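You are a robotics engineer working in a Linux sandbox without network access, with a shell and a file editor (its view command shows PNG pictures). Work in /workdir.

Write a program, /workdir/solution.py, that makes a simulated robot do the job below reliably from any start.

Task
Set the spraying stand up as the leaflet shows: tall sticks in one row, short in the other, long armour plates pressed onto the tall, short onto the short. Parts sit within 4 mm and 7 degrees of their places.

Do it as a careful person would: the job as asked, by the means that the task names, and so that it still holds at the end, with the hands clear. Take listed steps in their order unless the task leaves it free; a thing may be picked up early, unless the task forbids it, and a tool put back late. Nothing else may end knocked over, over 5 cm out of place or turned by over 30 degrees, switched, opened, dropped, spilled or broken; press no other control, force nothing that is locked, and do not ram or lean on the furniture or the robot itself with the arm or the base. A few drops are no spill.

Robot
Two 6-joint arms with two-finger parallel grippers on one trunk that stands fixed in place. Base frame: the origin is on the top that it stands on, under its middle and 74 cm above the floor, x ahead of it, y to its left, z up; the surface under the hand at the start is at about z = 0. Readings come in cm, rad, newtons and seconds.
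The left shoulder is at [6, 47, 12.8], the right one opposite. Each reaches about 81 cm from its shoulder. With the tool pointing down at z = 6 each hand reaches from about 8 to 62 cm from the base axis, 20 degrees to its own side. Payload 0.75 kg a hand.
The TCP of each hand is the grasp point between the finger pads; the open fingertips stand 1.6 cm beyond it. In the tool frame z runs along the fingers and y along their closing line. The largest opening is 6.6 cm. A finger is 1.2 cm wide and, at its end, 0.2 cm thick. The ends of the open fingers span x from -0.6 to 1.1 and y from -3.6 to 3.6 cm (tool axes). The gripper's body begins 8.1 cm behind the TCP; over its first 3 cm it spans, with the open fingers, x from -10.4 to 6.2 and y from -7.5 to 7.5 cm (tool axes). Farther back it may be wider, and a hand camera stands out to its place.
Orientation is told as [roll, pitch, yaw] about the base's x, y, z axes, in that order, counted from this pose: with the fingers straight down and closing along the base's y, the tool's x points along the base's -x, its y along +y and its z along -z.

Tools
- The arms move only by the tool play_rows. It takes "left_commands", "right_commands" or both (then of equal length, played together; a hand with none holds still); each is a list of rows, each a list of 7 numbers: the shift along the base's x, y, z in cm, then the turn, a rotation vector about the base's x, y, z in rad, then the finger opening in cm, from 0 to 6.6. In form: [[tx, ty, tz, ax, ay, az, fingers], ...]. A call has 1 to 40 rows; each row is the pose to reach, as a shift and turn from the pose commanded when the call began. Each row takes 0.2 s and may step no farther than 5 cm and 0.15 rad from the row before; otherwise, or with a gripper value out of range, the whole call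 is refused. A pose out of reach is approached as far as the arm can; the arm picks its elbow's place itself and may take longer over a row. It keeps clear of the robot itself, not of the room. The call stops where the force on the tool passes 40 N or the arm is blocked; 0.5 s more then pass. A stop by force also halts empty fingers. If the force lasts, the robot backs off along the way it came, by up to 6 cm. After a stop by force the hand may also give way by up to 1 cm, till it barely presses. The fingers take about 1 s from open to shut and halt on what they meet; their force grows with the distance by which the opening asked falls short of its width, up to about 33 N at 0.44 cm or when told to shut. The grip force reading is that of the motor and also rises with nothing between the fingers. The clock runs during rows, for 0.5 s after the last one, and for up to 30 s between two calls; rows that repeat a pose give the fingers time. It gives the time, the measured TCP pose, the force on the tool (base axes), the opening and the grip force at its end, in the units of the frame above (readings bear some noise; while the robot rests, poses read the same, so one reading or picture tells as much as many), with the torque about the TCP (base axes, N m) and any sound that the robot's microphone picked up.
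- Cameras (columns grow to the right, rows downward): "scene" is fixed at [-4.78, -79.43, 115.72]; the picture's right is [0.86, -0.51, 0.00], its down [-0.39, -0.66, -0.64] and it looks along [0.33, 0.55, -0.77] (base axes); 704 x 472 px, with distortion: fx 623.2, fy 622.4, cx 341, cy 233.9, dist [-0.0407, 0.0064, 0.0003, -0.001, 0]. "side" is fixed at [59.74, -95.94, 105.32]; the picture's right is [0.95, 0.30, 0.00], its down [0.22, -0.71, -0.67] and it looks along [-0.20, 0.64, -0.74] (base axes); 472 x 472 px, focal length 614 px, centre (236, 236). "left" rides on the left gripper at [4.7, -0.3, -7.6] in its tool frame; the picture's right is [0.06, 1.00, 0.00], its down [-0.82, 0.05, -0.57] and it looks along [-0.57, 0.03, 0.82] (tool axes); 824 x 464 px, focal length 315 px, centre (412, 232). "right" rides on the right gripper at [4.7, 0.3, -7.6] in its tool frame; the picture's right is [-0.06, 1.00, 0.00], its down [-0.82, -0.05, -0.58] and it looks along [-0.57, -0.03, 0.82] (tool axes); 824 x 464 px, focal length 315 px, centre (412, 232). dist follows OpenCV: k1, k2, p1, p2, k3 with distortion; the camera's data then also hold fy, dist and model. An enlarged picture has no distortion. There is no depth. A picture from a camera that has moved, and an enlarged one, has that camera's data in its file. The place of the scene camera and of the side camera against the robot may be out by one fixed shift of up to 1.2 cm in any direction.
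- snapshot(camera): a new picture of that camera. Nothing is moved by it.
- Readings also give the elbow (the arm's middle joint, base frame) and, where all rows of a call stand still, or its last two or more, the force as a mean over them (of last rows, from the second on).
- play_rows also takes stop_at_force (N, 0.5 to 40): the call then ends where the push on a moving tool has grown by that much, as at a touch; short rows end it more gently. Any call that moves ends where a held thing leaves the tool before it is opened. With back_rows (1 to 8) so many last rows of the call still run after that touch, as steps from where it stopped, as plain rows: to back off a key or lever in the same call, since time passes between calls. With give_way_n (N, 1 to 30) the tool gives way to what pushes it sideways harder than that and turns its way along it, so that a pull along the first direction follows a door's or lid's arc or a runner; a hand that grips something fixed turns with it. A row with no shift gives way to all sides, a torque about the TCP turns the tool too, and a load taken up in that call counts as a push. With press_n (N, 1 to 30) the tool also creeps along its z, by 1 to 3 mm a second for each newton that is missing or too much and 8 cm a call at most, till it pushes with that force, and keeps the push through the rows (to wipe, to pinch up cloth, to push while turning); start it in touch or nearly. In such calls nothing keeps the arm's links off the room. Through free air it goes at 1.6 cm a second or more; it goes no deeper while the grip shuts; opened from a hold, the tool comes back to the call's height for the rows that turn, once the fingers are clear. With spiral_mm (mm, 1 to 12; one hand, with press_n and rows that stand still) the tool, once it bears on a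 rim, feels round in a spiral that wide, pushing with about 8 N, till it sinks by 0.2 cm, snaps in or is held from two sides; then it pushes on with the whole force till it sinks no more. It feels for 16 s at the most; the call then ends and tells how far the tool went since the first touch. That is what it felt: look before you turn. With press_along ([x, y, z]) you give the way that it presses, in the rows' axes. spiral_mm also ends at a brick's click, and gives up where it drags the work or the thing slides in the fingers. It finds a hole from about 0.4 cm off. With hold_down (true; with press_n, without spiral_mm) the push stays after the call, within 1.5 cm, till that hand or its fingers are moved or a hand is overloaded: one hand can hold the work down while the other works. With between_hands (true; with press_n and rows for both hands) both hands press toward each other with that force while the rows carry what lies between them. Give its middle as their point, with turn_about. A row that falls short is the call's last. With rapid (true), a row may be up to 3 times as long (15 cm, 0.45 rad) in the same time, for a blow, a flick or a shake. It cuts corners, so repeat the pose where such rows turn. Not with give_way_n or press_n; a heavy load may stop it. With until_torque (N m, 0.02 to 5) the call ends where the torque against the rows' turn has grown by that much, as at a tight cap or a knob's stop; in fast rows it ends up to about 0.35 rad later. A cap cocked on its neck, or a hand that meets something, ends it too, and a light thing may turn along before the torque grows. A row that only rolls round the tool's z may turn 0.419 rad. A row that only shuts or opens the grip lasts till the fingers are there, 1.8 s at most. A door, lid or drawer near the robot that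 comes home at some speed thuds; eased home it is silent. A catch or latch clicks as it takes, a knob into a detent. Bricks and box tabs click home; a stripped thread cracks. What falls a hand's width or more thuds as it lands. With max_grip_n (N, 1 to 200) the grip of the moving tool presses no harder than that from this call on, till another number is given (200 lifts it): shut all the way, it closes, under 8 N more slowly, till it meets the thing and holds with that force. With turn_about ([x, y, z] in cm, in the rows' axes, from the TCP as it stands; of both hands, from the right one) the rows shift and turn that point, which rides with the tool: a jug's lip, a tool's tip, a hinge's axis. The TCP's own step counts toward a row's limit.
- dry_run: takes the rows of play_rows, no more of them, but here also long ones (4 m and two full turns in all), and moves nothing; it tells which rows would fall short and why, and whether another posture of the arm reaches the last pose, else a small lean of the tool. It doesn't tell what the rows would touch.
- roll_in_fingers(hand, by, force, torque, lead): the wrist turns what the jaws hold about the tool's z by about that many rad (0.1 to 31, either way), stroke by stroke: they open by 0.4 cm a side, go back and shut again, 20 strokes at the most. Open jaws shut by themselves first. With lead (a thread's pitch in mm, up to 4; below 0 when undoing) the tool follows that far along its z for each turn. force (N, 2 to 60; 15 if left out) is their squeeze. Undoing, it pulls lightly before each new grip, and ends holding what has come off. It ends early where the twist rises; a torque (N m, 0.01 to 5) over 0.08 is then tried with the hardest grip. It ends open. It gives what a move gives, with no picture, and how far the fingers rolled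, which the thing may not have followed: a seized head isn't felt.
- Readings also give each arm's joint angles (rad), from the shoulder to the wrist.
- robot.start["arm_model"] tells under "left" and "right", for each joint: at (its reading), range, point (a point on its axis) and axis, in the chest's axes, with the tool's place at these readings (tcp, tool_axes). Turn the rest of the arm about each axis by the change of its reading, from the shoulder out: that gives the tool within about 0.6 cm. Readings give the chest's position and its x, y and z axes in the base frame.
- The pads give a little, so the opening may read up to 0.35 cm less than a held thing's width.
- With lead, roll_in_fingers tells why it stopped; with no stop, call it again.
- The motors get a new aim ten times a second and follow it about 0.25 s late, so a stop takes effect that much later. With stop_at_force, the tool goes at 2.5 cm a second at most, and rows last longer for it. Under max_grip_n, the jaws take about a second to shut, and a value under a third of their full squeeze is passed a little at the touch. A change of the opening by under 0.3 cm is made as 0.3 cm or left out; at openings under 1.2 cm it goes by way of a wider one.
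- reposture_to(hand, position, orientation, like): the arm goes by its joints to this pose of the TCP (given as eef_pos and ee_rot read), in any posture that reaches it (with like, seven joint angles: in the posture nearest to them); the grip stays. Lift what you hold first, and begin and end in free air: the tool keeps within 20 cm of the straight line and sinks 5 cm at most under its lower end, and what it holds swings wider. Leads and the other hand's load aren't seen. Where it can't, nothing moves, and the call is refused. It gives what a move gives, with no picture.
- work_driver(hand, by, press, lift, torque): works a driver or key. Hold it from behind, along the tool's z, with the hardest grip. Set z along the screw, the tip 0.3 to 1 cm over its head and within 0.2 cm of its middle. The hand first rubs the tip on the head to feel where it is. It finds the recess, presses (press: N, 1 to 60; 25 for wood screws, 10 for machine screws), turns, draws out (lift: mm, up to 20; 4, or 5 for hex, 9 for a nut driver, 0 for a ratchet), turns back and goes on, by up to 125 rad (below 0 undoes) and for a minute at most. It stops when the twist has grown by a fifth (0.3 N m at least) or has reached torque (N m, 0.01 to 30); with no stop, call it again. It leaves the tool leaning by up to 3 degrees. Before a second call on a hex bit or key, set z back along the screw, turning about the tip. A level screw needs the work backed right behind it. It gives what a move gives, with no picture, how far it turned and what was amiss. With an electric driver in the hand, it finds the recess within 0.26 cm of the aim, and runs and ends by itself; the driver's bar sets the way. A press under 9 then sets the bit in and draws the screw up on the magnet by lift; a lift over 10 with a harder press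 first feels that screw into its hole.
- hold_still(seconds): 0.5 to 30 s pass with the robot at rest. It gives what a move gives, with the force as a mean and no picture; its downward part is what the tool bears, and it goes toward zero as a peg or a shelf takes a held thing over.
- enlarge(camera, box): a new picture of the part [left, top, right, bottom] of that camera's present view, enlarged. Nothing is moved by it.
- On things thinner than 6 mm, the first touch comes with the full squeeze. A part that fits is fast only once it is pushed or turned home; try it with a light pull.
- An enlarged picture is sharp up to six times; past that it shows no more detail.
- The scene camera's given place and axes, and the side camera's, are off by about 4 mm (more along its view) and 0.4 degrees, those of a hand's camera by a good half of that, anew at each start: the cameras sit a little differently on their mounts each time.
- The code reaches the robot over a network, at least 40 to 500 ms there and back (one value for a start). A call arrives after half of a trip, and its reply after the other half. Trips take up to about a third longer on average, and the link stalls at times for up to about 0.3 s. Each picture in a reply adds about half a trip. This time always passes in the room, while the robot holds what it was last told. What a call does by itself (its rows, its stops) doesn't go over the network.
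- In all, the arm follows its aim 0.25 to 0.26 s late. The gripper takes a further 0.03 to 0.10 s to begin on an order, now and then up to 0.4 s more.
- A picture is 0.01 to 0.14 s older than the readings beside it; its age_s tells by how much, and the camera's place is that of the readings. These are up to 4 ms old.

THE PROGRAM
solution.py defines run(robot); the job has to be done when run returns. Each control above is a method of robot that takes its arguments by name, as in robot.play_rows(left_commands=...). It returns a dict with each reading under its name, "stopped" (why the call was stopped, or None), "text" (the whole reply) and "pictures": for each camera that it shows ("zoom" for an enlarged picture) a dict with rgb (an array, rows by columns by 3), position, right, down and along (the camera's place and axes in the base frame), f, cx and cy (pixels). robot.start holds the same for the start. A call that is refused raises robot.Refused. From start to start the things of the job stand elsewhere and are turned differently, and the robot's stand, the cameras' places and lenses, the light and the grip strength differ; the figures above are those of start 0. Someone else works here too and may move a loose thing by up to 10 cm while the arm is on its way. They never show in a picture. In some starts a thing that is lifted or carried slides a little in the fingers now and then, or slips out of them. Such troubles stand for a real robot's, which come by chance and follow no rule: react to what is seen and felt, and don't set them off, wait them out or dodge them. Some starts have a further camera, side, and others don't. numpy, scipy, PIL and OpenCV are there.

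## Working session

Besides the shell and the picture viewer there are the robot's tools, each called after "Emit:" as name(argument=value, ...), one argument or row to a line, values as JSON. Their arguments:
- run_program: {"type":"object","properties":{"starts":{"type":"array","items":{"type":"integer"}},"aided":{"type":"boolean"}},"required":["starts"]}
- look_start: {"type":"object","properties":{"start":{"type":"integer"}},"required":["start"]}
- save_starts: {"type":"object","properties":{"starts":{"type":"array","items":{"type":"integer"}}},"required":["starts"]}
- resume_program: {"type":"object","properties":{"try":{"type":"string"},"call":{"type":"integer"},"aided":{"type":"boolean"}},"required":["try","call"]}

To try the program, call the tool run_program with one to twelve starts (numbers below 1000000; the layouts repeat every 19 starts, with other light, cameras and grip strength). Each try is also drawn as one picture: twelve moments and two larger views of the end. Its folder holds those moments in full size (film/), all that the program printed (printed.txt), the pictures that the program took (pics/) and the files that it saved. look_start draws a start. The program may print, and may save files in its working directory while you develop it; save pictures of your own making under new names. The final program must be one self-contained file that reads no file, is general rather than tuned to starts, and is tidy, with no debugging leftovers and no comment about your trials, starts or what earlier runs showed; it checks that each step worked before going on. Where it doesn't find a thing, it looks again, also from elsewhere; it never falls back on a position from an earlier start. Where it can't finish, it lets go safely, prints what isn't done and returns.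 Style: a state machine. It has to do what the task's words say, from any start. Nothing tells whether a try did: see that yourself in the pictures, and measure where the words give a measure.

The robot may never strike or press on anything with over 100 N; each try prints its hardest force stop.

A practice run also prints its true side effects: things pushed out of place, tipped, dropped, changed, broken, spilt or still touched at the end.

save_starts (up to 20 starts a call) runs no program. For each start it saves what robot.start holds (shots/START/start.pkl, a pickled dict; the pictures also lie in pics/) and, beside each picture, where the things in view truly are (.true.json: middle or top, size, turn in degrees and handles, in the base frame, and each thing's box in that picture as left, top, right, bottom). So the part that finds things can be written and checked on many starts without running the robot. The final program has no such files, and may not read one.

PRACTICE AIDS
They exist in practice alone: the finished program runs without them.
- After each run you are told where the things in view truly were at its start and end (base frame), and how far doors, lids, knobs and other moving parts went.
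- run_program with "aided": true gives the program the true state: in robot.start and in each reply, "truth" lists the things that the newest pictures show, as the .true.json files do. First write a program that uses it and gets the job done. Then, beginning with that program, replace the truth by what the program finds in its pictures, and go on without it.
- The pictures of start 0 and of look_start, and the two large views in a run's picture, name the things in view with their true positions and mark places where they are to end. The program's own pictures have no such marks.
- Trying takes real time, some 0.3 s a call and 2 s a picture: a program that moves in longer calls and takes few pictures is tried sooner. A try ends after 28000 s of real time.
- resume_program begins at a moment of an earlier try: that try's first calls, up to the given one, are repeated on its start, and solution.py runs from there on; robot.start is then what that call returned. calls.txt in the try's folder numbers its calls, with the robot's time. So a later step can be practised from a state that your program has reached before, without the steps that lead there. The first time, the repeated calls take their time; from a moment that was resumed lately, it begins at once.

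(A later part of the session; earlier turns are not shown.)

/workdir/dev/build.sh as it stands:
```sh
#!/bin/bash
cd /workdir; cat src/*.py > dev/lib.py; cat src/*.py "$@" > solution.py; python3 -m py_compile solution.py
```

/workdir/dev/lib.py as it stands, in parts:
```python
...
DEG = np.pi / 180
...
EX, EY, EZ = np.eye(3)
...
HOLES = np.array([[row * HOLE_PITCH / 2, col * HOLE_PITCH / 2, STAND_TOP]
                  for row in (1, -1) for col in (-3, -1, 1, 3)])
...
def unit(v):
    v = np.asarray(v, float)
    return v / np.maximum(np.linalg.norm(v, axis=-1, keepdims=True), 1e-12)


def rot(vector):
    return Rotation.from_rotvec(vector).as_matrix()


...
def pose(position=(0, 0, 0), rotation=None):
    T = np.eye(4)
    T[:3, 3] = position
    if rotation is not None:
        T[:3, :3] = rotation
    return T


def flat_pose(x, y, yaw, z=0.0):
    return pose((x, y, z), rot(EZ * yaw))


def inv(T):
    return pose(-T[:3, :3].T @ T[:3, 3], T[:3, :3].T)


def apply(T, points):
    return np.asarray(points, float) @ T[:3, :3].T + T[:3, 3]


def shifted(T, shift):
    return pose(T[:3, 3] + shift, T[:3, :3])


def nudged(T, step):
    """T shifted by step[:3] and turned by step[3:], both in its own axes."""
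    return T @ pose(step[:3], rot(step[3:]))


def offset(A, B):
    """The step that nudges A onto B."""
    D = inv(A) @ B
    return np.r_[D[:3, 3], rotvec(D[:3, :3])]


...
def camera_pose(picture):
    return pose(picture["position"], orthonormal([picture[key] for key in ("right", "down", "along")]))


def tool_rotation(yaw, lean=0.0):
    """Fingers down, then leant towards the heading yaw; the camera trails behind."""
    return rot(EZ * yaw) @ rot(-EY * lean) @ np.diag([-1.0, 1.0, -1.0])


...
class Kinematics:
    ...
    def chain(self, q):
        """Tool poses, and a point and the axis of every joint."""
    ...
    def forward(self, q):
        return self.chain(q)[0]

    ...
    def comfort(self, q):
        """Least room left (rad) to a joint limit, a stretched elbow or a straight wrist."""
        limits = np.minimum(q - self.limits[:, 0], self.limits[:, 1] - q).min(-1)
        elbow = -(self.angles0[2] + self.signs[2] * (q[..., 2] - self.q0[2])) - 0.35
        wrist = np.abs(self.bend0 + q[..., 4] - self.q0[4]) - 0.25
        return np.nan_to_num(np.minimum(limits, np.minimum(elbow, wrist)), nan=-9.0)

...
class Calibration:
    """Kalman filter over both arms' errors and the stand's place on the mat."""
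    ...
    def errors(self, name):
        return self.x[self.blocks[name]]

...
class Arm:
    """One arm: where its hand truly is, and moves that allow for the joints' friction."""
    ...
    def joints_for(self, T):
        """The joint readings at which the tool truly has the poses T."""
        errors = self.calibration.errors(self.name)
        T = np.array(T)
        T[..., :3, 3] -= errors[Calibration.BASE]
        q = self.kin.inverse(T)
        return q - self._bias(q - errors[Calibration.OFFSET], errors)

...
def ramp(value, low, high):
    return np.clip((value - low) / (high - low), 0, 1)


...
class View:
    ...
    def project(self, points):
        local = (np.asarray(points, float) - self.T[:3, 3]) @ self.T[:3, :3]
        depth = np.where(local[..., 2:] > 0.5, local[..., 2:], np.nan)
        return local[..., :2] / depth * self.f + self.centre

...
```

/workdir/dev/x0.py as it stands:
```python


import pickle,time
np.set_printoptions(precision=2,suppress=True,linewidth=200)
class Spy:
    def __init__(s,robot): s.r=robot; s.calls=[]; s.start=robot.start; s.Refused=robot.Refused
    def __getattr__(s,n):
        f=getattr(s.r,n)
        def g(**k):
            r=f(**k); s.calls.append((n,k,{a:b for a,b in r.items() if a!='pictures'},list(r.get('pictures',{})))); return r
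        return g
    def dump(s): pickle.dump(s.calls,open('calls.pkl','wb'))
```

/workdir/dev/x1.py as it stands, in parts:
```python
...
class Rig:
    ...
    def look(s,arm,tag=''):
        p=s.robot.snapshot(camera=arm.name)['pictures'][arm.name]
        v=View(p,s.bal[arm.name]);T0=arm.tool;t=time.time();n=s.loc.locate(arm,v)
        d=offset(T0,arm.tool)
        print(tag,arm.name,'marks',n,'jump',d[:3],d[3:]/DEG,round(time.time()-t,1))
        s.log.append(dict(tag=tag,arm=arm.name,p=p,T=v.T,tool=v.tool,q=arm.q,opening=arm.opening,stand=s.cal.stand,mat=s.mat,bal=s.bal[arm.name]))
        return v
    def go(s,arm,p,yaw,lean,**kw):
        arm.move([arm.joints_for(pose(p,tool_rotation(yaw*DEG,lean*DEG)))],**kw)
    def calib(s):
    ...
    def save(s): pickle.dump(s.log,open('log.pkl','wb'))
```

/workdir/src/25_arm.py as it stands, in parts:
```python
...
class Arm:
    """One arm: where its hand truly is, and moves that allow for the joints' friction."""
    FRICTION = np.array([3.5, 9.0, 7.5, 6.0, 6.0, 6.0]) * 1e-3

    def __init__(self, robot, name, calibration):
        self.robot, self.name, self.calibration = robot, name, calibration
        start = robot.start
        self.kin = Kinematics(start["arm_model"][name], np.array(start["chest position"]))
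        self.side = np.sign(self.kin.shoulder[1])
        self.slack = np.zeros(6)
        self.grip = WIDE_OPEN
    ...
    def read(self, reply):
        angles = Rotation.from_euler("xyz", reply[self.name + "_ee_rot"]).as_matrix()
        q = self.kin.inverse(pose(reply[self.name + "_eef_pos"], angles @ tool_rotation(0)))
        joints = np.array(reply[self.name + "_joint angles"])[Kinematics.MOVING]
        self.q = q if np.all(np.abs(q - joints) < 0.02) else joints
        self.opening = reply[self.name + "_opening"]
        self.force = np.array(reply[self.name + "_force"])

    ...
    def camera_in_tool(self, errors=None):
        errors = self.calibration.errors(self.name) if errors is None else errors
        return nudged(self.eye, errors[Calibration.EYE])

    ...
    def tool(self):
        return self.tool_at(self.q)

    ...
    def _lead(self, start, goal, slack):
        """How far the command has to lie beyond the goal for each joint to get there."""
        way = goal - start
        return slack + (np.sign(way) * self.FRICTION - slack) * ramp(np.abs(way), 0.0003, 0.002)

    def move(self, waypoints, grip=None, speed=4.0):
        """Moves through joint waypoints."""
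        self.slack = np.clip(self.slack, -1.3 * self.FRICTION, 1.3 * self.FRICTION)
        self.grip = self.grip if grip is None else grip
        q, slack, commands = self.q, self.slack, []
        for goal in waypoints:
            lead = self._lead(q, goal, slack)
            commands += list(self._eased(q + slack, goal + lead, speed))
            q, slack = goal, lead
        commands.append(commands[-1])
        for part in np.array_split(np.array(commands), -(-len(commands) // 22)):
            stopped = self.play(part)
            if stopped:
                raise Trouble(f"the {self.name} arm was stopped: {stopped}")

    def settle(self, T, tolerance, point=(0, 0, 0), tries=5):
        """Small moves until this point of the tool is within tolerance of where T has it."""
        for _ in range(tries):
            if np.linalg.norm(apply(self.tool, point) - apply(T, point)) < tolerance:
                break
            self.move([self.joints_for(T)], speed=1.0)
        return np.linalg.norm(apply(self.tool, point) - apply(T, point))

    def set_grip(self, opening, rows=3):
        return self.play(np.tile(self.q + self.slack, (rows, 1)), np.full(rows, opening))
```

View /workdir/v/steps.png

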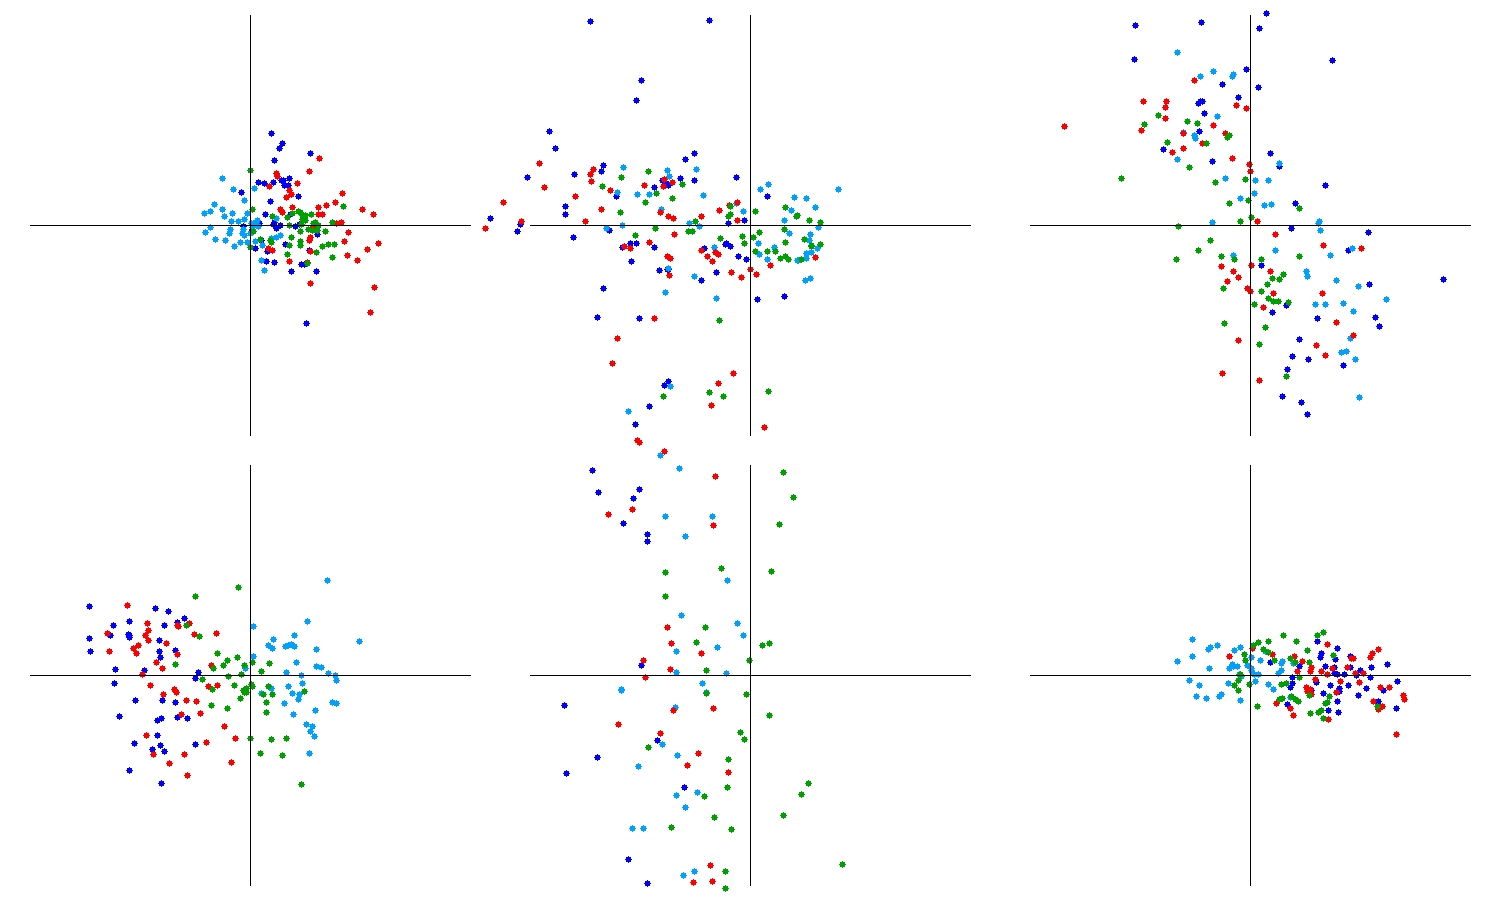

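```bash
cd /workdir; cat > dev/a17.py <<'E'
import pickle,numpy as np,sys,cv2
sys.path.insert(0,'dev')
from lib import *
np.set_printoptions(precision=3,suppress=True,linewidth=200)
st=pickle.load(open(f'shots/0/start.pkl','rb'))
cal=Calibration(('left','right'),np.zeros(3))
class R: start=st
a=Arm(R,'left',cal);print(a.kin.limits)
e=cal.errors('left');e[:6]=np.array([-1.05,-0.24,0.48,4.13,3.06,1.73])*DEG;e[18:21]=[1.95,1.43,0.14]
q=a.joints_for(pose([22,40,26],tool_rotation(0,0)));print(q,a.kin.comfort(q),a.kin.forward(q))
E
python3 dev/a17.py
```

```text
[[-3.054  3.054]
 [-1.815  1.222]
 [ 0.035  3.107]
 [-3.054  3.054]
 [-1.833  2.199]
 [-3.054  3.054]]
[ 0.558 -0.634  2.02  -0.072  1.699  0.509] 0.5000026124050396 [[-0.996  0.036  0.086 21.696]
 [ 0.039  0.999  0.03  38.871]
 [-0.085  0.034 -0.996 26.121]
 [ 0.     0.     0.     1.   ]]
```

View /workdir/runs/005_start0/film/11_34s.png

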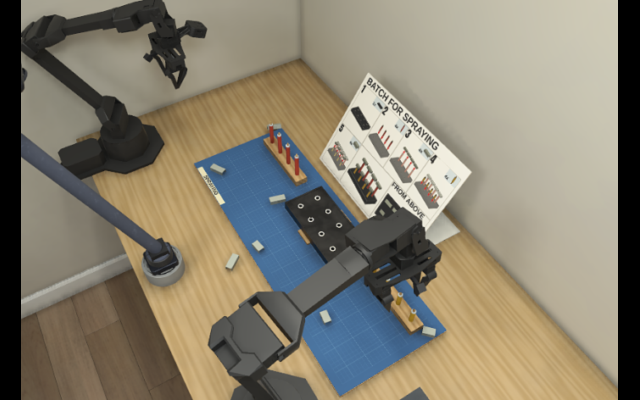

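```bash
cd /workdir; python3 - <<'E'
s=open('src/25_arm.py').read()
s=s.replace("FRICTION = np.array([3.5, 9.0, 7.5, 6.0, 6.0, 6.0]) * 1e-3","FRICTION = np.array([2.5, 9.5, 7.0, 3.0, 3.0, 2.5]) * 1e-3")
s=s.replace("ramp(np.abs(way), 0.0003, 0.002)","ramp(np.abs(way), 0.0008, 0.003)")
s=s.replace("""        self.slack = np.clip(self.slack, -1.3 * self.FRICTION, 1.3 * self.FRICTION)
""","")
s=s.replace("""            q, slack = goal, lead
""","""            way, q, slack = goal - q, goal, lead
""")
s=s.replace("""was stopped: {stopped}")
""","""was stopped: {stopped}")
        self.slack = np.where(np.abs(way) > 0.015, slack, np.clip(self.slack, -self.FRICTION, self.FRICTION))
""")
open('src/25_arm.py','w').write(s)
E
cat > dev/x1r.py <<'E'
def run(robot):
    robot=Spy(robot);g=Rig(robot)
    try:
        g.calib();a=g.arms['left'];m=g.mat[:3,3]
        T=pose(m+[4,14,16],tool_rotation(-60*DEG,25*DEG));rng=np.random.default_rng(0)
        for k in range(10):
            T=shifted(T,rng.normal(size=3)*(1.5 if k%2 else 0.2)*[1,1,0.5]);o=[]
            for i in range(4):
                a.move([a.joints_for(T)],speed=1.0 if k else 4);o.append(np.linalg.norm(a.tool[:3,3]-T[:3,3]))
            print(np.array(o),(a.joints_for(T)-a.q)*1000,a.slack*1000)
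    except Trouble as e: print(e,robot.calls[-1][2]['text'][:500],np.array(list(robot.calls[-1][1].values())[0]))
    finally: g.save();robot.dump()
E
sed -i "s/        print(tag,arm.name,'marks'/        if tag: print(tag,arm.name,'marks'/" dev/x1.py
dev/build.sh dev/x0.py dev/x1.py dev/x1r.py
```

```text
(no output)
```

Emit:
run_program(
  starts=[0],
)

```text
start 0: the program ran to its end; ended at 108 s after 68 calls; force stops 0; side effects: none; picture: runs/007_start0/film.png
truly, at the start (base frame, cm): tall painting stick middle [44.0, 9.0, 6.1], turned -90.0 degrees; tall painting stick middle [44.0, 14.0, 6.1], turned -90.0 degrees; tall painting stick middle [44.0, 19.0, 6.1], turned -90.0 degrees; tall painting stick middle [44.0, 24.0, 6.1], turned -90.0 degrees; short painting stick middle [44.0, -29.0, 4.6], turned -90.0 degrees; short painting stick middle [44.0, -34.0, 4.6], turned -90.0 degrees; short painting stick middle [44.0, -39.0, 4.6], turned -90.0 degrees; short painting stick middle [44.0, -44.0, 4.6], turned -90.0 degrees; long bent armour plate middle [35.1, 4.6, 1.5], turned -14.0 degrees; long bent armour plate middle [48.5, 31.5, 1.0], turned -19.0 degrees; long bent armour plate middle [15.6, -7.0, 0.7], turned -141.0 degrees; long bent armour plate middle [25.6, 23.4, 1.5], turned 119.0 degrees; short bent armour plate middle [38.7, -24.5, 1.5], turned 83.0 degrees; short bent armour plate middle [46.2, -48.2, 1.5], turned 133.0 degrees; short bent armour plate middle [23.2, -6.7, 1.5], turned 99.0 degrees; short bent armour plate middle [27.6, -32.7, 1.5], turned 81.0 degrees
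truly, at the end (base frame, cm): tall painting stick middle [44.0, 9.0, 6.1], turned -90.0 degrees; tall painting stick middle [44.0, 14.0, 6.1], turned -90.0 degrees; tall painting stick middle [44.0, 19.0, 6.1], turned -90.0 degrees; tall painting stick middle [44.0, 24.0, 6.1], turned -90.0 degrees; short painting stick middle [44.0, -29.0, 4.6], turned -90.0 degrees; short painting stick middle [44.0, -34.0, 4.6], turned -90.0 degrees; short painting stick middle [44.0, -39.0, 4.6], turned -90.0 degrees; short painting stick middle [44.0, -44.0, 4.6], turned -90.0 degrees; long bent armour plate middle [35.1, 4.6, 1.5], turned -14.0 degrees; long bent armour plate middle [48.5, 31.5, 1.0], turned -19.0 degrees; long bent armour plate middle [15.6, -7.0, 0.7], turned -141.0 degrees; long bent armour plate middle [25.6, 23.4, 1.5], turned 119.0 degrees; short bent armour plate middle [38.7, -24.5, 1.5], turned 83.0 degrees; short bent armour plate middle [46.2, -48.2, 1.5], turned 133.0 degrees; short bent armour plate middle [23.2, -6.7, 1.5], turned 99.0 degrees; short bent armour plate middle [27.6, -32.7, 1.5], turned 81.0 degrees
stand [6.03 0.1  0.  ]
[-1.09 -0.28  0.53  4.14  3.03  1.7 ] [ 0.   -1.17 -1.35 -1.53 -6.14  0.  ] [ 1.95  1.42  0.15  0.1  -0.05  0.14] [-0.05 -0.1  -0.1 ]
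[-0.03  0.17 -0.13 -0.   -0.44  0.59] [ 0.   -1.2  -1.64 -0.75  4.52  0.  ] [ 0.28  1.05  0.2  -0.09  0.13 -0.05] [-0.17 -0.07 -0.03]
[0.8  0.25 0.24 0.16] [-1.12 -1.22  4.66 -2.54 -2.57  1.52] [-0.67 -9.5  -1.71 -3.   -3.    2.5 ]
[0.34 0.11 0.18 0.23] [ 0.01 -6.97  4.98  0.17 -1.62 -1.82] [-2.49 -9.5   7.    3.   -3.   -2.5 ]
[0.25 0.13 0.09 0.02] [-0.33  0.21  0.6   1.45 -1.22  1.24] [ 2.17 -9.29  6.58  0.76 -0.56  2.5 ]
[0.09 0.05 0.26 0.18] [ 0.28  5.22 -5.09 -7.05  6.72  3.56] [ 1.15  9.5  -7.   -3.    3.    2.5 ]
[0.29 0.59 0.39 0.18] [-1.09 -1.42 -0.98 -4.8  -0.2   3.18] [-0.2  -9.5  -7.   -1.8  -3.    0.68]
[0.22 0.08 0.23 0.12] [-0.68  1.17 -1.63 -2.8  -2.12  1.94] [-2.5  9.5 -7.  -3.  -3.   2.5]
[0.08 0.08 0.1  0.1 ] [ 0.66  1.59 -0.98  1.65 -2.91 -4.11] [-1.13  2.8  -7.    3.   -2.45 -2.5 ]
[0.3  0.17 0.22 0.08] [-1.11 -0.95 -0.21  1.09  0.06 -0.74] [-2.5   8.42  6.79 -1.91 -2.7   1.76]
[0.11 0.09 0.1  0.15] [ 1.98 -2.01  3.62  0.91 -8.73 -2.56] [ 2.5  -7.79  7.   -0.98 -3.   -0.06]
[0.42 0.11 0.06 0.1 ] [-1.18 -0.41  3.73  3.7  -2.84 -5.93] [ 1.32 -9.5  -3.27  3.    0.16 -2.5 ]
```

```bash
cd /workdir; cat > dev/x2r.py <<'E'
def run(robot):
    robot=Spy(robot);g=Rig(robot)
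    try:
        a=g.arms['left'];m=g.mat[:3,3];out=[]
        g.go(a,m+[4,16,17],-60,20,speed=3)
        for d,n,rows in(([0,0,0],4,1),([0.05,0,0],14,1),([-0.05,0,0],16,1),([0,0,-0.1],10,1),([0,0,0.1],20,1),([0,0,0],4,1),([0,0.2,0],5,4),([0,-0.2,0],5,4)):
            for k in range(n):
                r=robot.play_rows(left_commands=[[*(np.array(d)*(i+1)/rows).tolist(),0,0,0,6.6] for i in range(rows)])
                out.append((d,r['left_eef_pos'],r['left_joint angles'],r['left_force']))
        pickle.dump(out,open('steps.pkl','wb'))
    finally: g.save();robot.dump()
E
dev/build.sh dev/x0.py dev/x1.py dev/x2r.py
```

```text
(no output)
```

Emit:
run_program(
  starts=[3],
)

```text
start 3: the program ran to its end; ended at 96 s after 79 calls; force stops 0; side effects: none; picture: runs/008_start3/film.png
truly, at the start (base frame, cm): tall painting stick middle [44.0, 19.0, 6.1], turned -90.0 degrees; tall painting stick middle [44.0, 24.0, 6.1], turned -90.0 degrees; tall painting stick middle [44.0, 29.0, 6.1], turned -90.0 degrees; tall painting stick middle [44.0, 34.0, 6.1], turned -90.0 degrees; short painting stick middle [44.0, -19.0, 4.6], turned -90.0 degrees; short painting stick middle [44.0, -24.0, 4.6], turned -90.0 degrees; short painting stick middle [44.0, -29.0, 4.6], turned -90.0 degrees; short painting stick middle [44.0, -34.0, 4.6], turned -90.0 degrees; long bent armour plate middle [48.3, 16.0, 1.5], turned 71.0 degrees; long bent armour plate middle [31.6, 37.7, 1.5], turned 63.0 degrees; long bent armour plate middle [22.7, 22.3, 1.5], turned 138.0 degrees; long bent armour plate middle [27.0, 1.4, 1.5], turned 35.0 degrees; short bent armour plate middle [44.5, -14.8, 1.5], turned -143.0 degrees; short bent armour plate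 middle [51.5, -30.3, 1.0], turned -89.0 degrees; short bent armour plate middle [26.1, 8.8, 1.5], turned 76.0 degrees; short bent armour plate middle [24.0, -25.1, 1.5], turned -17.0 degrees
truly, at the end (base frame, cm): tall painting stick middle [44.0, 19.0, 6.1], turned -90.0 degrees; tall painting stick middle [44.0, 24.0, 6.1], turned -90.0 degrees; tall painting stick middle [44.0, 29.0, 6.1], turned -90.0 degrees; tall painting stick middle [44.0, 34.0, 6.1], turned -90.0 degrees; short painting stick middle [44.0, -19.0, 4.6], turned -90.0 degrees; short painting stick middle [44.0, -24.0, 4.6], turned -90.0 degrees; short painting stick middle [44.0, -29.0, 4.6], turned -90.0 degrees; short painting stick middle [44.0, -34.0, 4.6], turned -90.0 degrees; long bent armour plate middle [48.3, 16.0, 1.5], turned 71.0 degrees; long bent armour plate middle [31.6, 37.7, 1.5], turned 63.0 degrees; long bent armour plate middle [22.7, 22.3, 1.5], turned 138.0 degrees; long bent armour plate middle [27.0, 1.4, 1.5], turned 35.0 degrees; short bent armour plate middle [44.5, -14.8, 1.5], turned -143.0 degrees; short bent armour plate middle [51.5, -30.3, 1.0], turned -89.0 degrees; short bent armour plate middle [26.1, 8.8, 1.5], turned 76.0 degrees; short bent armour plate middle [24.0, -25.1, 1.5], turned -17.0 degrees
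```

```bash
cd /workdir; python3 - <<'E'
import pickle,numpy as np
np.set_printoptions(precision=1,suppress=True,linewidth=200)
o=pickle.load(open('runs/008_start3/steps.pkl','rb'))
c=np.cumsum([e[0] for e in o],0)*10;p=np.array([e[1] for e in o])*10;q=np.array([e[2] for e in o])[:,[0,1,3,4,5,6]]*1000
for i in range(len(o)): print(*c[i].round(1),'|',*(p[i]-p[0]).round(1),'|',*(q[i]-q[0]).round().astype(int),'|',*o[i][3])
E
```

```text
0.0 0.0 0.0 | 0.0 0.0 0.0 | 0 0 0 0 0 0 | 7.0 -5.3 0.8
0.0 0.0 0.0 | 0.0 0.0 0.0 | 0 0 0 0 0 0 | 6.1 -5.4 1.4
0.0 0.0 0.0 | -0.1 0.1 0.1 | 0 0 2 2 0 0 | 4.7 -5.1 0.9
0.0 0.0 0.0 | -0.1 0.2 0.2 | 0 -2 2 2 0 0 | 5.2 -5.5 0.5
0.5 0.0 0.0 | -0.2 0.2 0.2 | 0 -2 2 2 -2 0 | 5.2 -5.1 0.1
1.0 0.0 0.0 | -0.2 0.3 0.3 | 0 -2 2 2 -2 0 | 6.1 -4.9 -0.8
1.5 0.0 0.0 | 0.7 1.1 0.4 | -2 -2 2 2 -2 -4 | 3.0 -1.9 -0.7
2.0 0.0 0.0 | 0.7 1.1 0.6 | -2 -4 2 2 -2 -4 | 3.0 -3.6 -1.3
2.5 0.0 0.0 | 0.7 1.1 0.8 | -4 -4 2 2 -2 -4 | -0.8 0.4 -3.1
3.0 0.0 0.0 | 1.3 0.6 1.7 | -4 -4 0 2 -2 -4 | -2.3 1.9 -3.2
3.5 0.0 0.0 | 2.5 1.3 2.6 | -5 -4 -3 4 -2 -7 | -3.3 1.8 -2.9
4.0 0.0 0.0 | 2.6 1.3 2.8 | -5 -4 -3 4 -2 -7 | -4.6 2.5 -2.3
4.5 0.0 0.0 | 4.2 1.7 4.6 | -9 -4 -9 4 0 -9 | -3.6 2.9 -1.7
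5.0 0.0 0.0 | 5.1 1.3 5.6 | -11 -4 -12 4 0 -11 | -5.5 3.4 -1.6
5.5 0.0 0.0 | 5.4 1.4 5.7 | -11 -4 -12 4 0 -11 | -5.0 3.9 -2.0
6.0 0.0 0.0 | 5.7 1.3 5.9 | -11 -4 -12 5 0 -12 | -4.4 2.1 -1.5
6.5 0.0 0.0 | 5.9 1.4 6.0 | -12 -2 -14 5 0 -12 | -4.7 2.8 -1.6
7.0 0.0 0.0 | 6.0 1.4 6.0 | -12 -2 -14 5 0 -12 | -3.9 1.9 -0.3
6.5 0.0 0.0 | 6.1 1.3 6.0 | -12 -2 -14 5 0 -12 | -4.0 2.7 -1.3
6.0 0.0 0.0 | 6.1 1.7 5.9 | -12 -2 -14 5 0 -14 | -1.4 0.3 0.3
5.5 0.0 0.0 | 6.1 1.7 5.8 | -12 -2 -14 5 1 -14 | -1.5 1.0 -1.2
5.0 0.0 0.0 | 6.1 1.7 5.8 | -12 -2 -14 5 1 -14 | 1.7 -0.8 0.6
4.5 0.0 0.0 | 6.1 1.8 5.7 | -12 -2 -14 5 1 -14 | -0.1 -0.3 0.1
4.0 0.0 0.0 | 6.0 1.8 5.6 | -12 -2 -14 5 1 -14 | 3.8 -3.3 1.5
3.5 0.0 0.0 | 5.9 1.9 5.4 | -12 -2 -14 5 1 -14 | 3.5 -3.4 1.7
3.0 0.0 0.0 | 5.9 2.1 5.3 | -12 -2 -12 5 1 -14 | 4.3 -2.8 1.0
2.5 0.0 0.0 | 5.5 2.2 4.8 | -12 -2 -10 5 1 -12 | 3.6 -1.9 1.6
2.0 0.0 0.0 | 5.2 2.2 4.9 | -12 -2 -10 5 1 -12 | 4.3 -2.5 1.5
1.5 0.0 0.0 | 4.8 2.1 4.6 | -12 -2 -10 5 1 -12 | 4.4 -2.7 1.7
1.0 0.0 0.0 | 4.3 1.9 4.3 | -11 -4 -9 5 0 -11 | 4.6 -3.9 1.3
0.5 0.0 0.0 | 2.7 2.7 1.5 | -9 -4 0 5 0 -11 | 6.3 -2.9 1.9
0.0 0.0 0.0 | 1.9 2.7 1.0 | -9 -4 2 5 -2 -9 | 6.8 -4.6 1.0
-0.5 0.0 0.0 | 1.8 2.7 1.0 | -9 -4 4 5 -2 -9 | 6.0 -4.6 1.6
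-1.0 0.0 0.0 | 1.0 2.1 1.0 | -7 -4 4 5 -2 -7 | 6.7 -4.8 0.2
-1.0 0.0 -1.0 | 1.0 2.1 1.1 | -7 -6 4 5 -2 -7 | 5.3 -4.4 1.2
-1.0 0.0 -2.0 | 1.1 2.0 0.8 | -7 -6 5 5 -6 -7 | 5.9 -4.5 1.6
-1.0 0.0 -3.0 | 0.8 1.3 0.7 | -4 -6 5 5 -7 -7 | 5.2 -3.5 1.6
-1.0 0.0 -4.0 | 0.8 1.3 -0.2 | -4 -6 11 5 -13 -7 | 5.5 -3.2 1.6
-1.0 0.0 -5.0 | 0.2 0.9 -0.7 | -2 -6 12 5 -16 -5 | 4.5 -2.4 1.9
-1.0 0.0 -6.0 | 0.0 1.0 -1.1 | -2 -7 14 5 -18 -5 | 4.9 -4.2 1.3
-1.0 0.0 -7.0 | 0.5 0.7 -1.0 | -2 -7 16 5 -21 -5 | 2.6 -2.3 1.8
-1.0 0.0 -8.0 | 0.5 0.6 -1.9 | -2 -7 19 5 -25 -5 | 3.7 -3.0 2.4
-1.0 0.0 -9.0 | 0.3 1.0 -3.1 | -2 -7 23 5 -28 -5 | 3.3 -3.2 2.3
-1.0 0.0 -10.0 | 0.3 1.1 -4.8 | -2 -7 28 5 -35 -5 | 3.2 -2.2 1.8
-1.0 0.0 -9.0 | 0.2 1.1 -4.9 | -2 -7 28 5 -35 -5 | 2.1 -1.5 0.5
-1.0 0.0 -8.0 | 0.1 1.1 -5.0 | -2 -7 28 5 -35 -5 | 2.6 -0.6 -0.6
-1.0 0.0 -7.0 | -0.2 1.3 -5.0 | -2 -7 28 5 -33 -5 | 0.8 -0.6 -2.5
-1.0 0.0 -6.0 | -0.9 1.9 -5.0 | -2 -7 28 5 -28 -5 | -2.5 1.7 -3.1
-1.0 0.0 -5.0 | -1.2 2.0 -4.8 | -2 -7 28 5 -27 -5 | -1.3 1.6 -2.9
-1.0 0.0 -4.0 | -1.0 2.1 -3.8 | -2 -7 24 5 -21 -5 | -1.9 1.2 -3.8
-1.0 0.0 -3.0 | -1.2 2.0 -2.8 | -2 -7 21 5 -18 -5 | -2.0 0.7 -3.5
-1.0 0.0 -2.0 | -0.9 1.6 -1.5 | -2 -9 18 5 -14 -5 | -1.8 1.4 -3.8
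-1.0 0.0 -1.0 | -1.1 1.8 -1.3 | -2 -9 18 5 -13 -5 | -0.5 -0.3 -3.7
-1.0 0.0 -0.0 | -0.9 1.4 0.0 | -2 -9 12 5 -9 -5 | -0.5 1.2 -3.9
-1.0 0.0 1.0 | -1.0 1.3 0.6 | -2 -9 11 5 -6 -5 | -1.3 0.5 -3.7
-1.0 0.0 2.0 | -0.7 1.2 1.9 | -2 -9 7 5 -4 -5 | -1.6 1.2 -4.1
-1.0 0.0 3.0 | -0.5 1.0 3.4 | -2 -9 4 5 1 -4 | -1.4 1.6 -4.4
-1.0 0.0 4.0 | -0.4 0.9 3.7 | -2 -9 2 5 1 -4 | 0.1 0.1 -4.1
-1.0 0.0 5.0 | -0.3 0.8 5.5 | -2 -9 -5 4 8 -2 | -1.4 1.3 -3.7
-1.0 0.0 6.0 | -0.7 1.0 5.7 | -2 -11 -5 4 12 -2 | -0.7 0.7 -3.9
-1.0 0.0 7.0 | -0.8 1.2 5.9 | -2 -11 -7 4 15 0 | 0.6 0.5 -4.8
-1.0 0.0 8.0 | -0.3 0.8 8.2 | -2 -11 -14 4 19 0 | -1.5 0.3 -3.7
-1.0 0.0 9.0 | -0.6 1.0 8.8 | -2 -11 -16 4 22 2 | 1.1 1.0 -3.3
-1.0 0.0 10.0 | -0.7 1.1 9.1 | -2 -11 -16 2 24 2 | 0.0 -0.1 -3.7
-1.0 0.0 10.0 | -0.6 0.8 9.5 | -2 -11 -16 2 24 2 | -1.2 -0.7 -3.5
-1.0 0.0 10.0 | -0.5 0.8 9.8 | -2 -13 -17 2 24 2 | 0.4 0.7 -2.5
-1.0 0.0 10.0 | -0.2 0.8 10.1 | -2 -13 -17 2 26 2 | 0.3 -0.3 -3.5
-1.0 0.0 10.0 | -0.2 0.8 10.4 | -2 -13 -17 2 26 2 | 0.4 0.1 -3.4
-1.0 2.0 10.0 | 0.4 1.6 10.6 | -4 -13 -17 2 26 0 | 5.0 -5.4 0.7
-1.0 4.0 10.0 | 0.4 3.0 10.8 | -7 -16 -16 2 26 -2 | 6.7 -5.7 0.7
-1.0 6.0 10.0 | 1.3 4.9 11.7 | -11 -20 -14 2 26 -7 | 6.8 -6.7 0.7
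-1.0 8.0 10.0 | 1.4 7.4 11.6 | -16 -23 -7 4 26 -12 | 5.4 -6.1 0.9
-1.0 10.0 10.0 | 0.3 10.2 10.1 | -21 -28 2 5 26 -18 | 4.9 -3.9 1.6
-1.0 8.0 10.0 | 0.3 10.2 10.2 | -21 -28 2 7 26 -18 | 5.0 -3.4 0.7
-1.0 6.0 10.0 | -0.8 8.8 10.5 | -18 -28 2 7 26 -14 | -0.1 1.8 -2.1
-1.0 4.0 10.0 | -0.4 8.0 12.0 | -16 -28 -2 7 26 -11 | -1.9 1.9 -2.0
-1.0 2.0 10.0 | -0.4 6.0 13.8 | -12 -28 -7 5 26 -7 | -3.7 3.2 -1.7
-1.0 0.0 10.0 | -0.1 2.7 17.3 | -5 -28 -17 4 26 0 | -5.8 4.9 -1.8
```

```bash
cd /workdir; python3 - <<'E'
s=open('src/25_arm.py').read()
i=s.index("    def settle(");j=s.index("    def set_grip(")
s=s[:i]+'''    def line(self, T, step=1.5):
        """Joint waypoints on the straight way to the pose T."""
        start, way = self.tool, offset(self.tool, T)
        count = int(np.ceil(max(np.linalg.norm(way[:3]) / step, np.linalg.norm(way[3:]) / 0.1, 1)))
        return self.joints_for([nudged(start, way * k / count) for k in range(1, count + 1)])

    def trim(self, point, target, along, tolerance=0.07, tries=4):
        """Brings a point of the tool onto the line through target, by the joints that stick least."""
        across = np.eye(3) - np.outer(along, along)
        ease = np.array([1.0, 0.0, 0.0, 1.5, 2.0, 0.0])
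        for attempt in range(tries + 1):
            here = apply(self.tool, point)
            miss = across @ (target - here)
            if np.linalg.norm(miss) < tolerance or attempt == tries:
                return np.linalg.norm(miss)
            _, pivots, axes = self.kin.chain(self.q)
            J = across @ np.cross(axes, here - pivots).T * ease
            self.move([self.q + ease * (J.T @ np.linalg.solve(J @ J.T + 9 * np.eye(3), miss))], speed=1.0)

'''+s[j:]
open('src/25_arm.py','w').write(s)
E
cat >> dev/x1.py <<'E'
    def zoom(s,arm,centre,half,tag):
        v=s.look(arm);c=v.project(np.array(centre,float));h=half*v.f/np.linalg.norm(v.T[:3,3]-centre)
        try: p=s.robot.enlarge(camera=arm.name,box=[int(x) for x in (max(0,c[0]-h),max(0,c[1]-h),min(823,c[0]+h),min(463,c[1]+h))])['pictures']['zoom']
        except Exception as e: print('zoom',e);return
        s.log.append(dict(tag=tag,arm=arm.name,p=p,T=v.T@inv(camera_pose(s.log[-1]['p']))@camera_pose(p),tool=v.tool,opening=arm.opening,bal=s.bal[arm.name]))
        cv2.imwrite(tag+'.png',p['rgb'][:,:,::-1])
    def lookat(s,arm,target,heading,pitch,dist):
        d=np.array([np.cos(heading*DEG)*np.cos(pitch*DEG),np.sin(heading*DEG)*np.cos(pitch*DEG),-np.sin(pitch*DEG)])
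        r=unit(np.cross(d,EZ));C=pose(np.array(target)-dist*d,np.array([r,np.cross(d,r),d]).T)
        C=C@pose((0,0,0),rot(EX*-10*DEG));T=C@inv(arm.camera_in_tool());q=arm.joints_for(T);print('lookat',T[:3,3],arm.kin.comfort(q))
        arm.move([q],speed=3)
def exact_mat(g):
    m=np.round(g.mat[:2,3]/5)*5;g.mat=g.loc.mat=flat_pose(*m,0)
def tr(r,name):
    return [(np.array(t['middle']),t.get('turn')) for t in r['truth'] if name in t['name']]
E
cat > dev/x3r.py <<'E'
def run(robot):
    robot=Spy(robot);g=Rig(robot);exact_mat(g)
    try:
        g.calib();a=g.arms['left'];b=g.arms['right'];m=g.mat[:3,3]
        R=tool_rotation(-55*DEG,35*DEG);G=np.array([0.15,0,0.7]);p=m+[9,19,8.3]
        T=pose(p-R@G,R);pre=shifted(T,-R[:,2]*5)
        a.move([a.joints_for(shifted(pre,[0,0,6])),a.joints_for(pre)],grip=3.5,speed=3);g.look(a,'pre')
        g.zoom(a,p+[0,0,2],2,'z0')
        a.move(a.line(T),speed=1);print('trim',a.trim(G,p,EZ),apply(a.tool,G)-p);g.look(a,'at')
        a.set_grip(0,4);print('grip',a.opening,a.reply['left_grasp_force'],a.force,apply(a.tool,G)-p)
        S=inv(a.tool)@pose(m+[9,19,1.1]);g.look(a,'held')
        for k in range(5):
            a.move(a.line(shifted(a.tool,[0,0,0.6])),speed=1);print((a.tool@S)[:3,3],a.force,a.opening)
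        hole=apply(g.cal.stand,HOLES[2]);print('hole',hole)
        a.move(a.line(shifted(a.tool,[0,0,2])),speed=2)
        a.move(a.line(pose(hole+[0,0,3])@inv(S)),speed=2);g.look(a,'over')
        g.lookat(b,hole+[0,0,7],75,25,24)
        g.zoom(b,hole+[0,0,7.5],6,'z1');g.zoom(b,hole+[0,0,3],3.5,'z2')
        a.move(a.line(pose(hole+[0,0,0.6])@inv(S)),speed=1);g.look(a,'near');print('trim',a.trim(S[:3,3],hole,EZ))
        T=a.tool
        for k in range(1,15):
            try: a.move([a.joints_for(shifted(T,[0,0,-0.3*k]))],speed=1)
            except Trouble as e: print(e);break
            print(k,(a.tool@S)[:3,3]-hole,a.force,[l for l in a.reply['text'].split('\n') if 'sound' in l or 'click' in l])
            if (a.tool[2,3]-(T[2,3]-0.3*k))>1.0: break
        g.zoom(b,hole+[0,0,4],6,'z3')
        a.set_grip(3,4);a.move(a.line(shifted(a.tool,-R[:,2]*6)),speed=2);g.zoom(b,hole+[0,0,4],6,'z4')
    finally: g.save();robot.dump()
E
sed -i 's/^            e=s.cal.errors(h);print.*$//' dev/x1.py
dev/build.sh dev/x0.py dev/x1.py dev/x3r.py
```

```text
(no output)
```

Emit:
run_program(
  starts=[3],
)

```text
start 3: the program ran to its end; ended at 129 s after 75 calls; force stops 0; side effects: none; picture: runs/009_start3/film.png
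truly, at the start (base frame, cm): tall painting stick middle [44.0, 19.0, 6.1], turned -90.0 degrees; tall painting stick middle [44.0, 24.0, 6.1], turned -90.0 degrees; tall painting stick middle [44.0, 29.0, 6.1], turned -90.0 degrees; tall painting stick middle [44.0, 34.0, 6.1], turned -90.0 degrees; short painting stick middle [44.0, -19.0, 4.6], turned -90.0 degrees; short painting stick middle [44.0, -24.0, 4.6], turned -90.0 degrees; short painting stick middle [44.0, -29.0, 4.6], turned -90.0 degrees; short painting stick middle [44.0, -34.0, 4.6], turned -90.0 degrees; long bent armour plate middle [48.3, 16.0, 1.5], turned 71.0 degrees; long bent armour plate middle [31.6, 37.7, 1.5], turned 63.0 degrees; long bent armour plate middle [22.7, 22.3, 1.5], turned 138.0 degrees; long bent armour plate middle [27.0, 1.4, 1.5], turned 35.0 degrees; short bent armour plate middle [44.5, -14.8, 1.5], turned -143.0 degrees; short bent armour plate middle [51.5, -30.3, 1.0], turned -89.0 degrees; short bent armour plate middle [26.1, 8.8, 1.5], turned 76.0 degrees; short bent armour plate middle [24.0, -25.1, 1.5], turned -17.0 degrees
truly, at the end (base frame, cm): tall painting stick middle [44.1, 2.8, 6.5], turned -100.0 degrees; tall painting stick middle [44.0, 24.0, 6.1], turned -88.0 degrees; tall painting stick middle [44.0, 29.0, 6.1], turned -90.0 degrees; tall painting stick middle [44.0, 34.0, 6.1], turned -90.0 degrees; short painting stick middle [44.0, -19.0, 4.6], turned -90.0 degrees; short painting stick middle [44.0, -24.0, 4.6], turned -90.0 degrees; short painting stick middle [44.0, -29.0, 4.6], turned -90.0 degrees; short painting stick middle [44.0, -34.0, 4.6], turned -90.0 degrees; long bent armour plate middle [48.3, 16.0, 1.5], turned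 71.0 degrees; long bent armour plate middle [31.6, 37.7, 1.5], turned 63.0 degrees; long bent armour plate middle [22.7, 22.3, 1.5], turned 138.0 degrees; long bent armour plate middle [27.0, 1.4, 1.5], turned 35.0 degrees; short bent armour plate middle [44.5, -14.8, 1.5], turned -143.0 degrees; short bent armour plate middle [51.5, -30.3, 1.0], turned -90.0 degrees; short bent armour plate middle [26.1, 8.8, 1.5], turned 76.0 degrees; short bent armour plate middle [24.0, -25.1, 1.5], turned -17.0 degrees
stand [6.03 0.1  0.  ]
pre left marks 272 jump [0.01 0.11 0.08] [ 0.03 -0.05  0.04] 0.0
trim 0.021471204225793607 [0.   0.02 0.09]
at left marks 180 jump [0.02 0.01 0.04] [-0.    0.02  0.04] 0.0
grip 1.04 33.1 [ 0.1 -0.6  4.9] [-0.07  0.05  0.09]
held left marks 224 jump [-0.01  0.   -0.  ] [ 0.01 -0.01 -0.02] 0.0
[43.62 19.23  1.28] [ 1.2 -1.9 -5.7] 1.04
[43.65 19.22  1.89] [ 0.3 -0.6 -5. ] 1.04
[43.67 19.22  2.46] [ 1.1 -1.8 -5.5] 1.04
[43.82 19.2   3.11] [ 1.4 -1.2 -4.7] 1.04
[44.06 19.15  3.92] [ 1.3 -1.4 -5.4] 1.04
hole [43.73  2.75  3.2 ]
over left marks 355 jump [-0.02  0.02 -0.01] [-0.01 -0.03 -0.06] 0.0
lookat [ 40.16 -10.82  15.45] 0.8361396517022102
near left marks 320 jump [ 0.01 -0.02  0.01] [ 0.03  0.01 -0.  ] 0.0
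trim 0.06021935975091873
1 [-0.07  0.14  0.25] [ 0.4 -0.8  3.3] []
2 [-0.17  0.04 -0.06] [-2.7  3.   2. ] []
3 [-0.08  0.05 -0.27] [ 0.2 -1.6  2.7] []
4 [ 0.05  0.1  -0.73] [-0.1  0.   2.5] []
5 [ 0.06  0.08 -0.96] [ 0.6 -0.9  3. ] []
6 [ 0.11  0.05 -1.29] [ 1.8 -1.6  5.3] []
7 [ 0.11  0.03 -1.33] [-2.1  3.1  5.2] []
8 [ 0.05 -0.06 -1.51] [-0.3  0.7  8.7] []
9 [ 0.14 -0.2  -1.7 ] [ 2.6 -2.  10.9] []
10 [ 0.15 -0.23 -1.73] [-3.   2.8 13.4] []
11 [ 0.25 -0.37 -2.05] [ 0.6 -0.7 16.8] []
12 [ 0.16 -0.18 -2.54] [ 2.3 -1.1 18. ] []
13 [ 0.09 -0.17 -3.1 ] [ 1.8 -2.5 21.8] []
14 [ 0.08 -0.15 -3.33] [ 3.3 -3.4 21.1] []
```

```bash
cd /workdir; python3 - <<'E'
import cv2,numpy as np
ims=[cv2.imread(f'runs/009_start3/z{i}.png') for i in range(5)];print([i.shape for i in ims])
ims=[cv2.resize(i,(int(i.shape[1]*500/i.shape[0]),500),interpolation=cv2.INTER_AREA) for i in ims]
r1=np.hstack(ims[:3]);r2=np.hstack(ims[3:]);r2=np.pad(r2,((0,0),(0,r1.shape[1]-r2.shape[1]),(0,0)))
cv2.imwrite('v/z.png',np.vstack([r1,r2]))
E
```

```text
[(464, 824, 3), (464, 824, 3), (464, 824, 3), (464, 824, 3), (464, 824, 3)]
```

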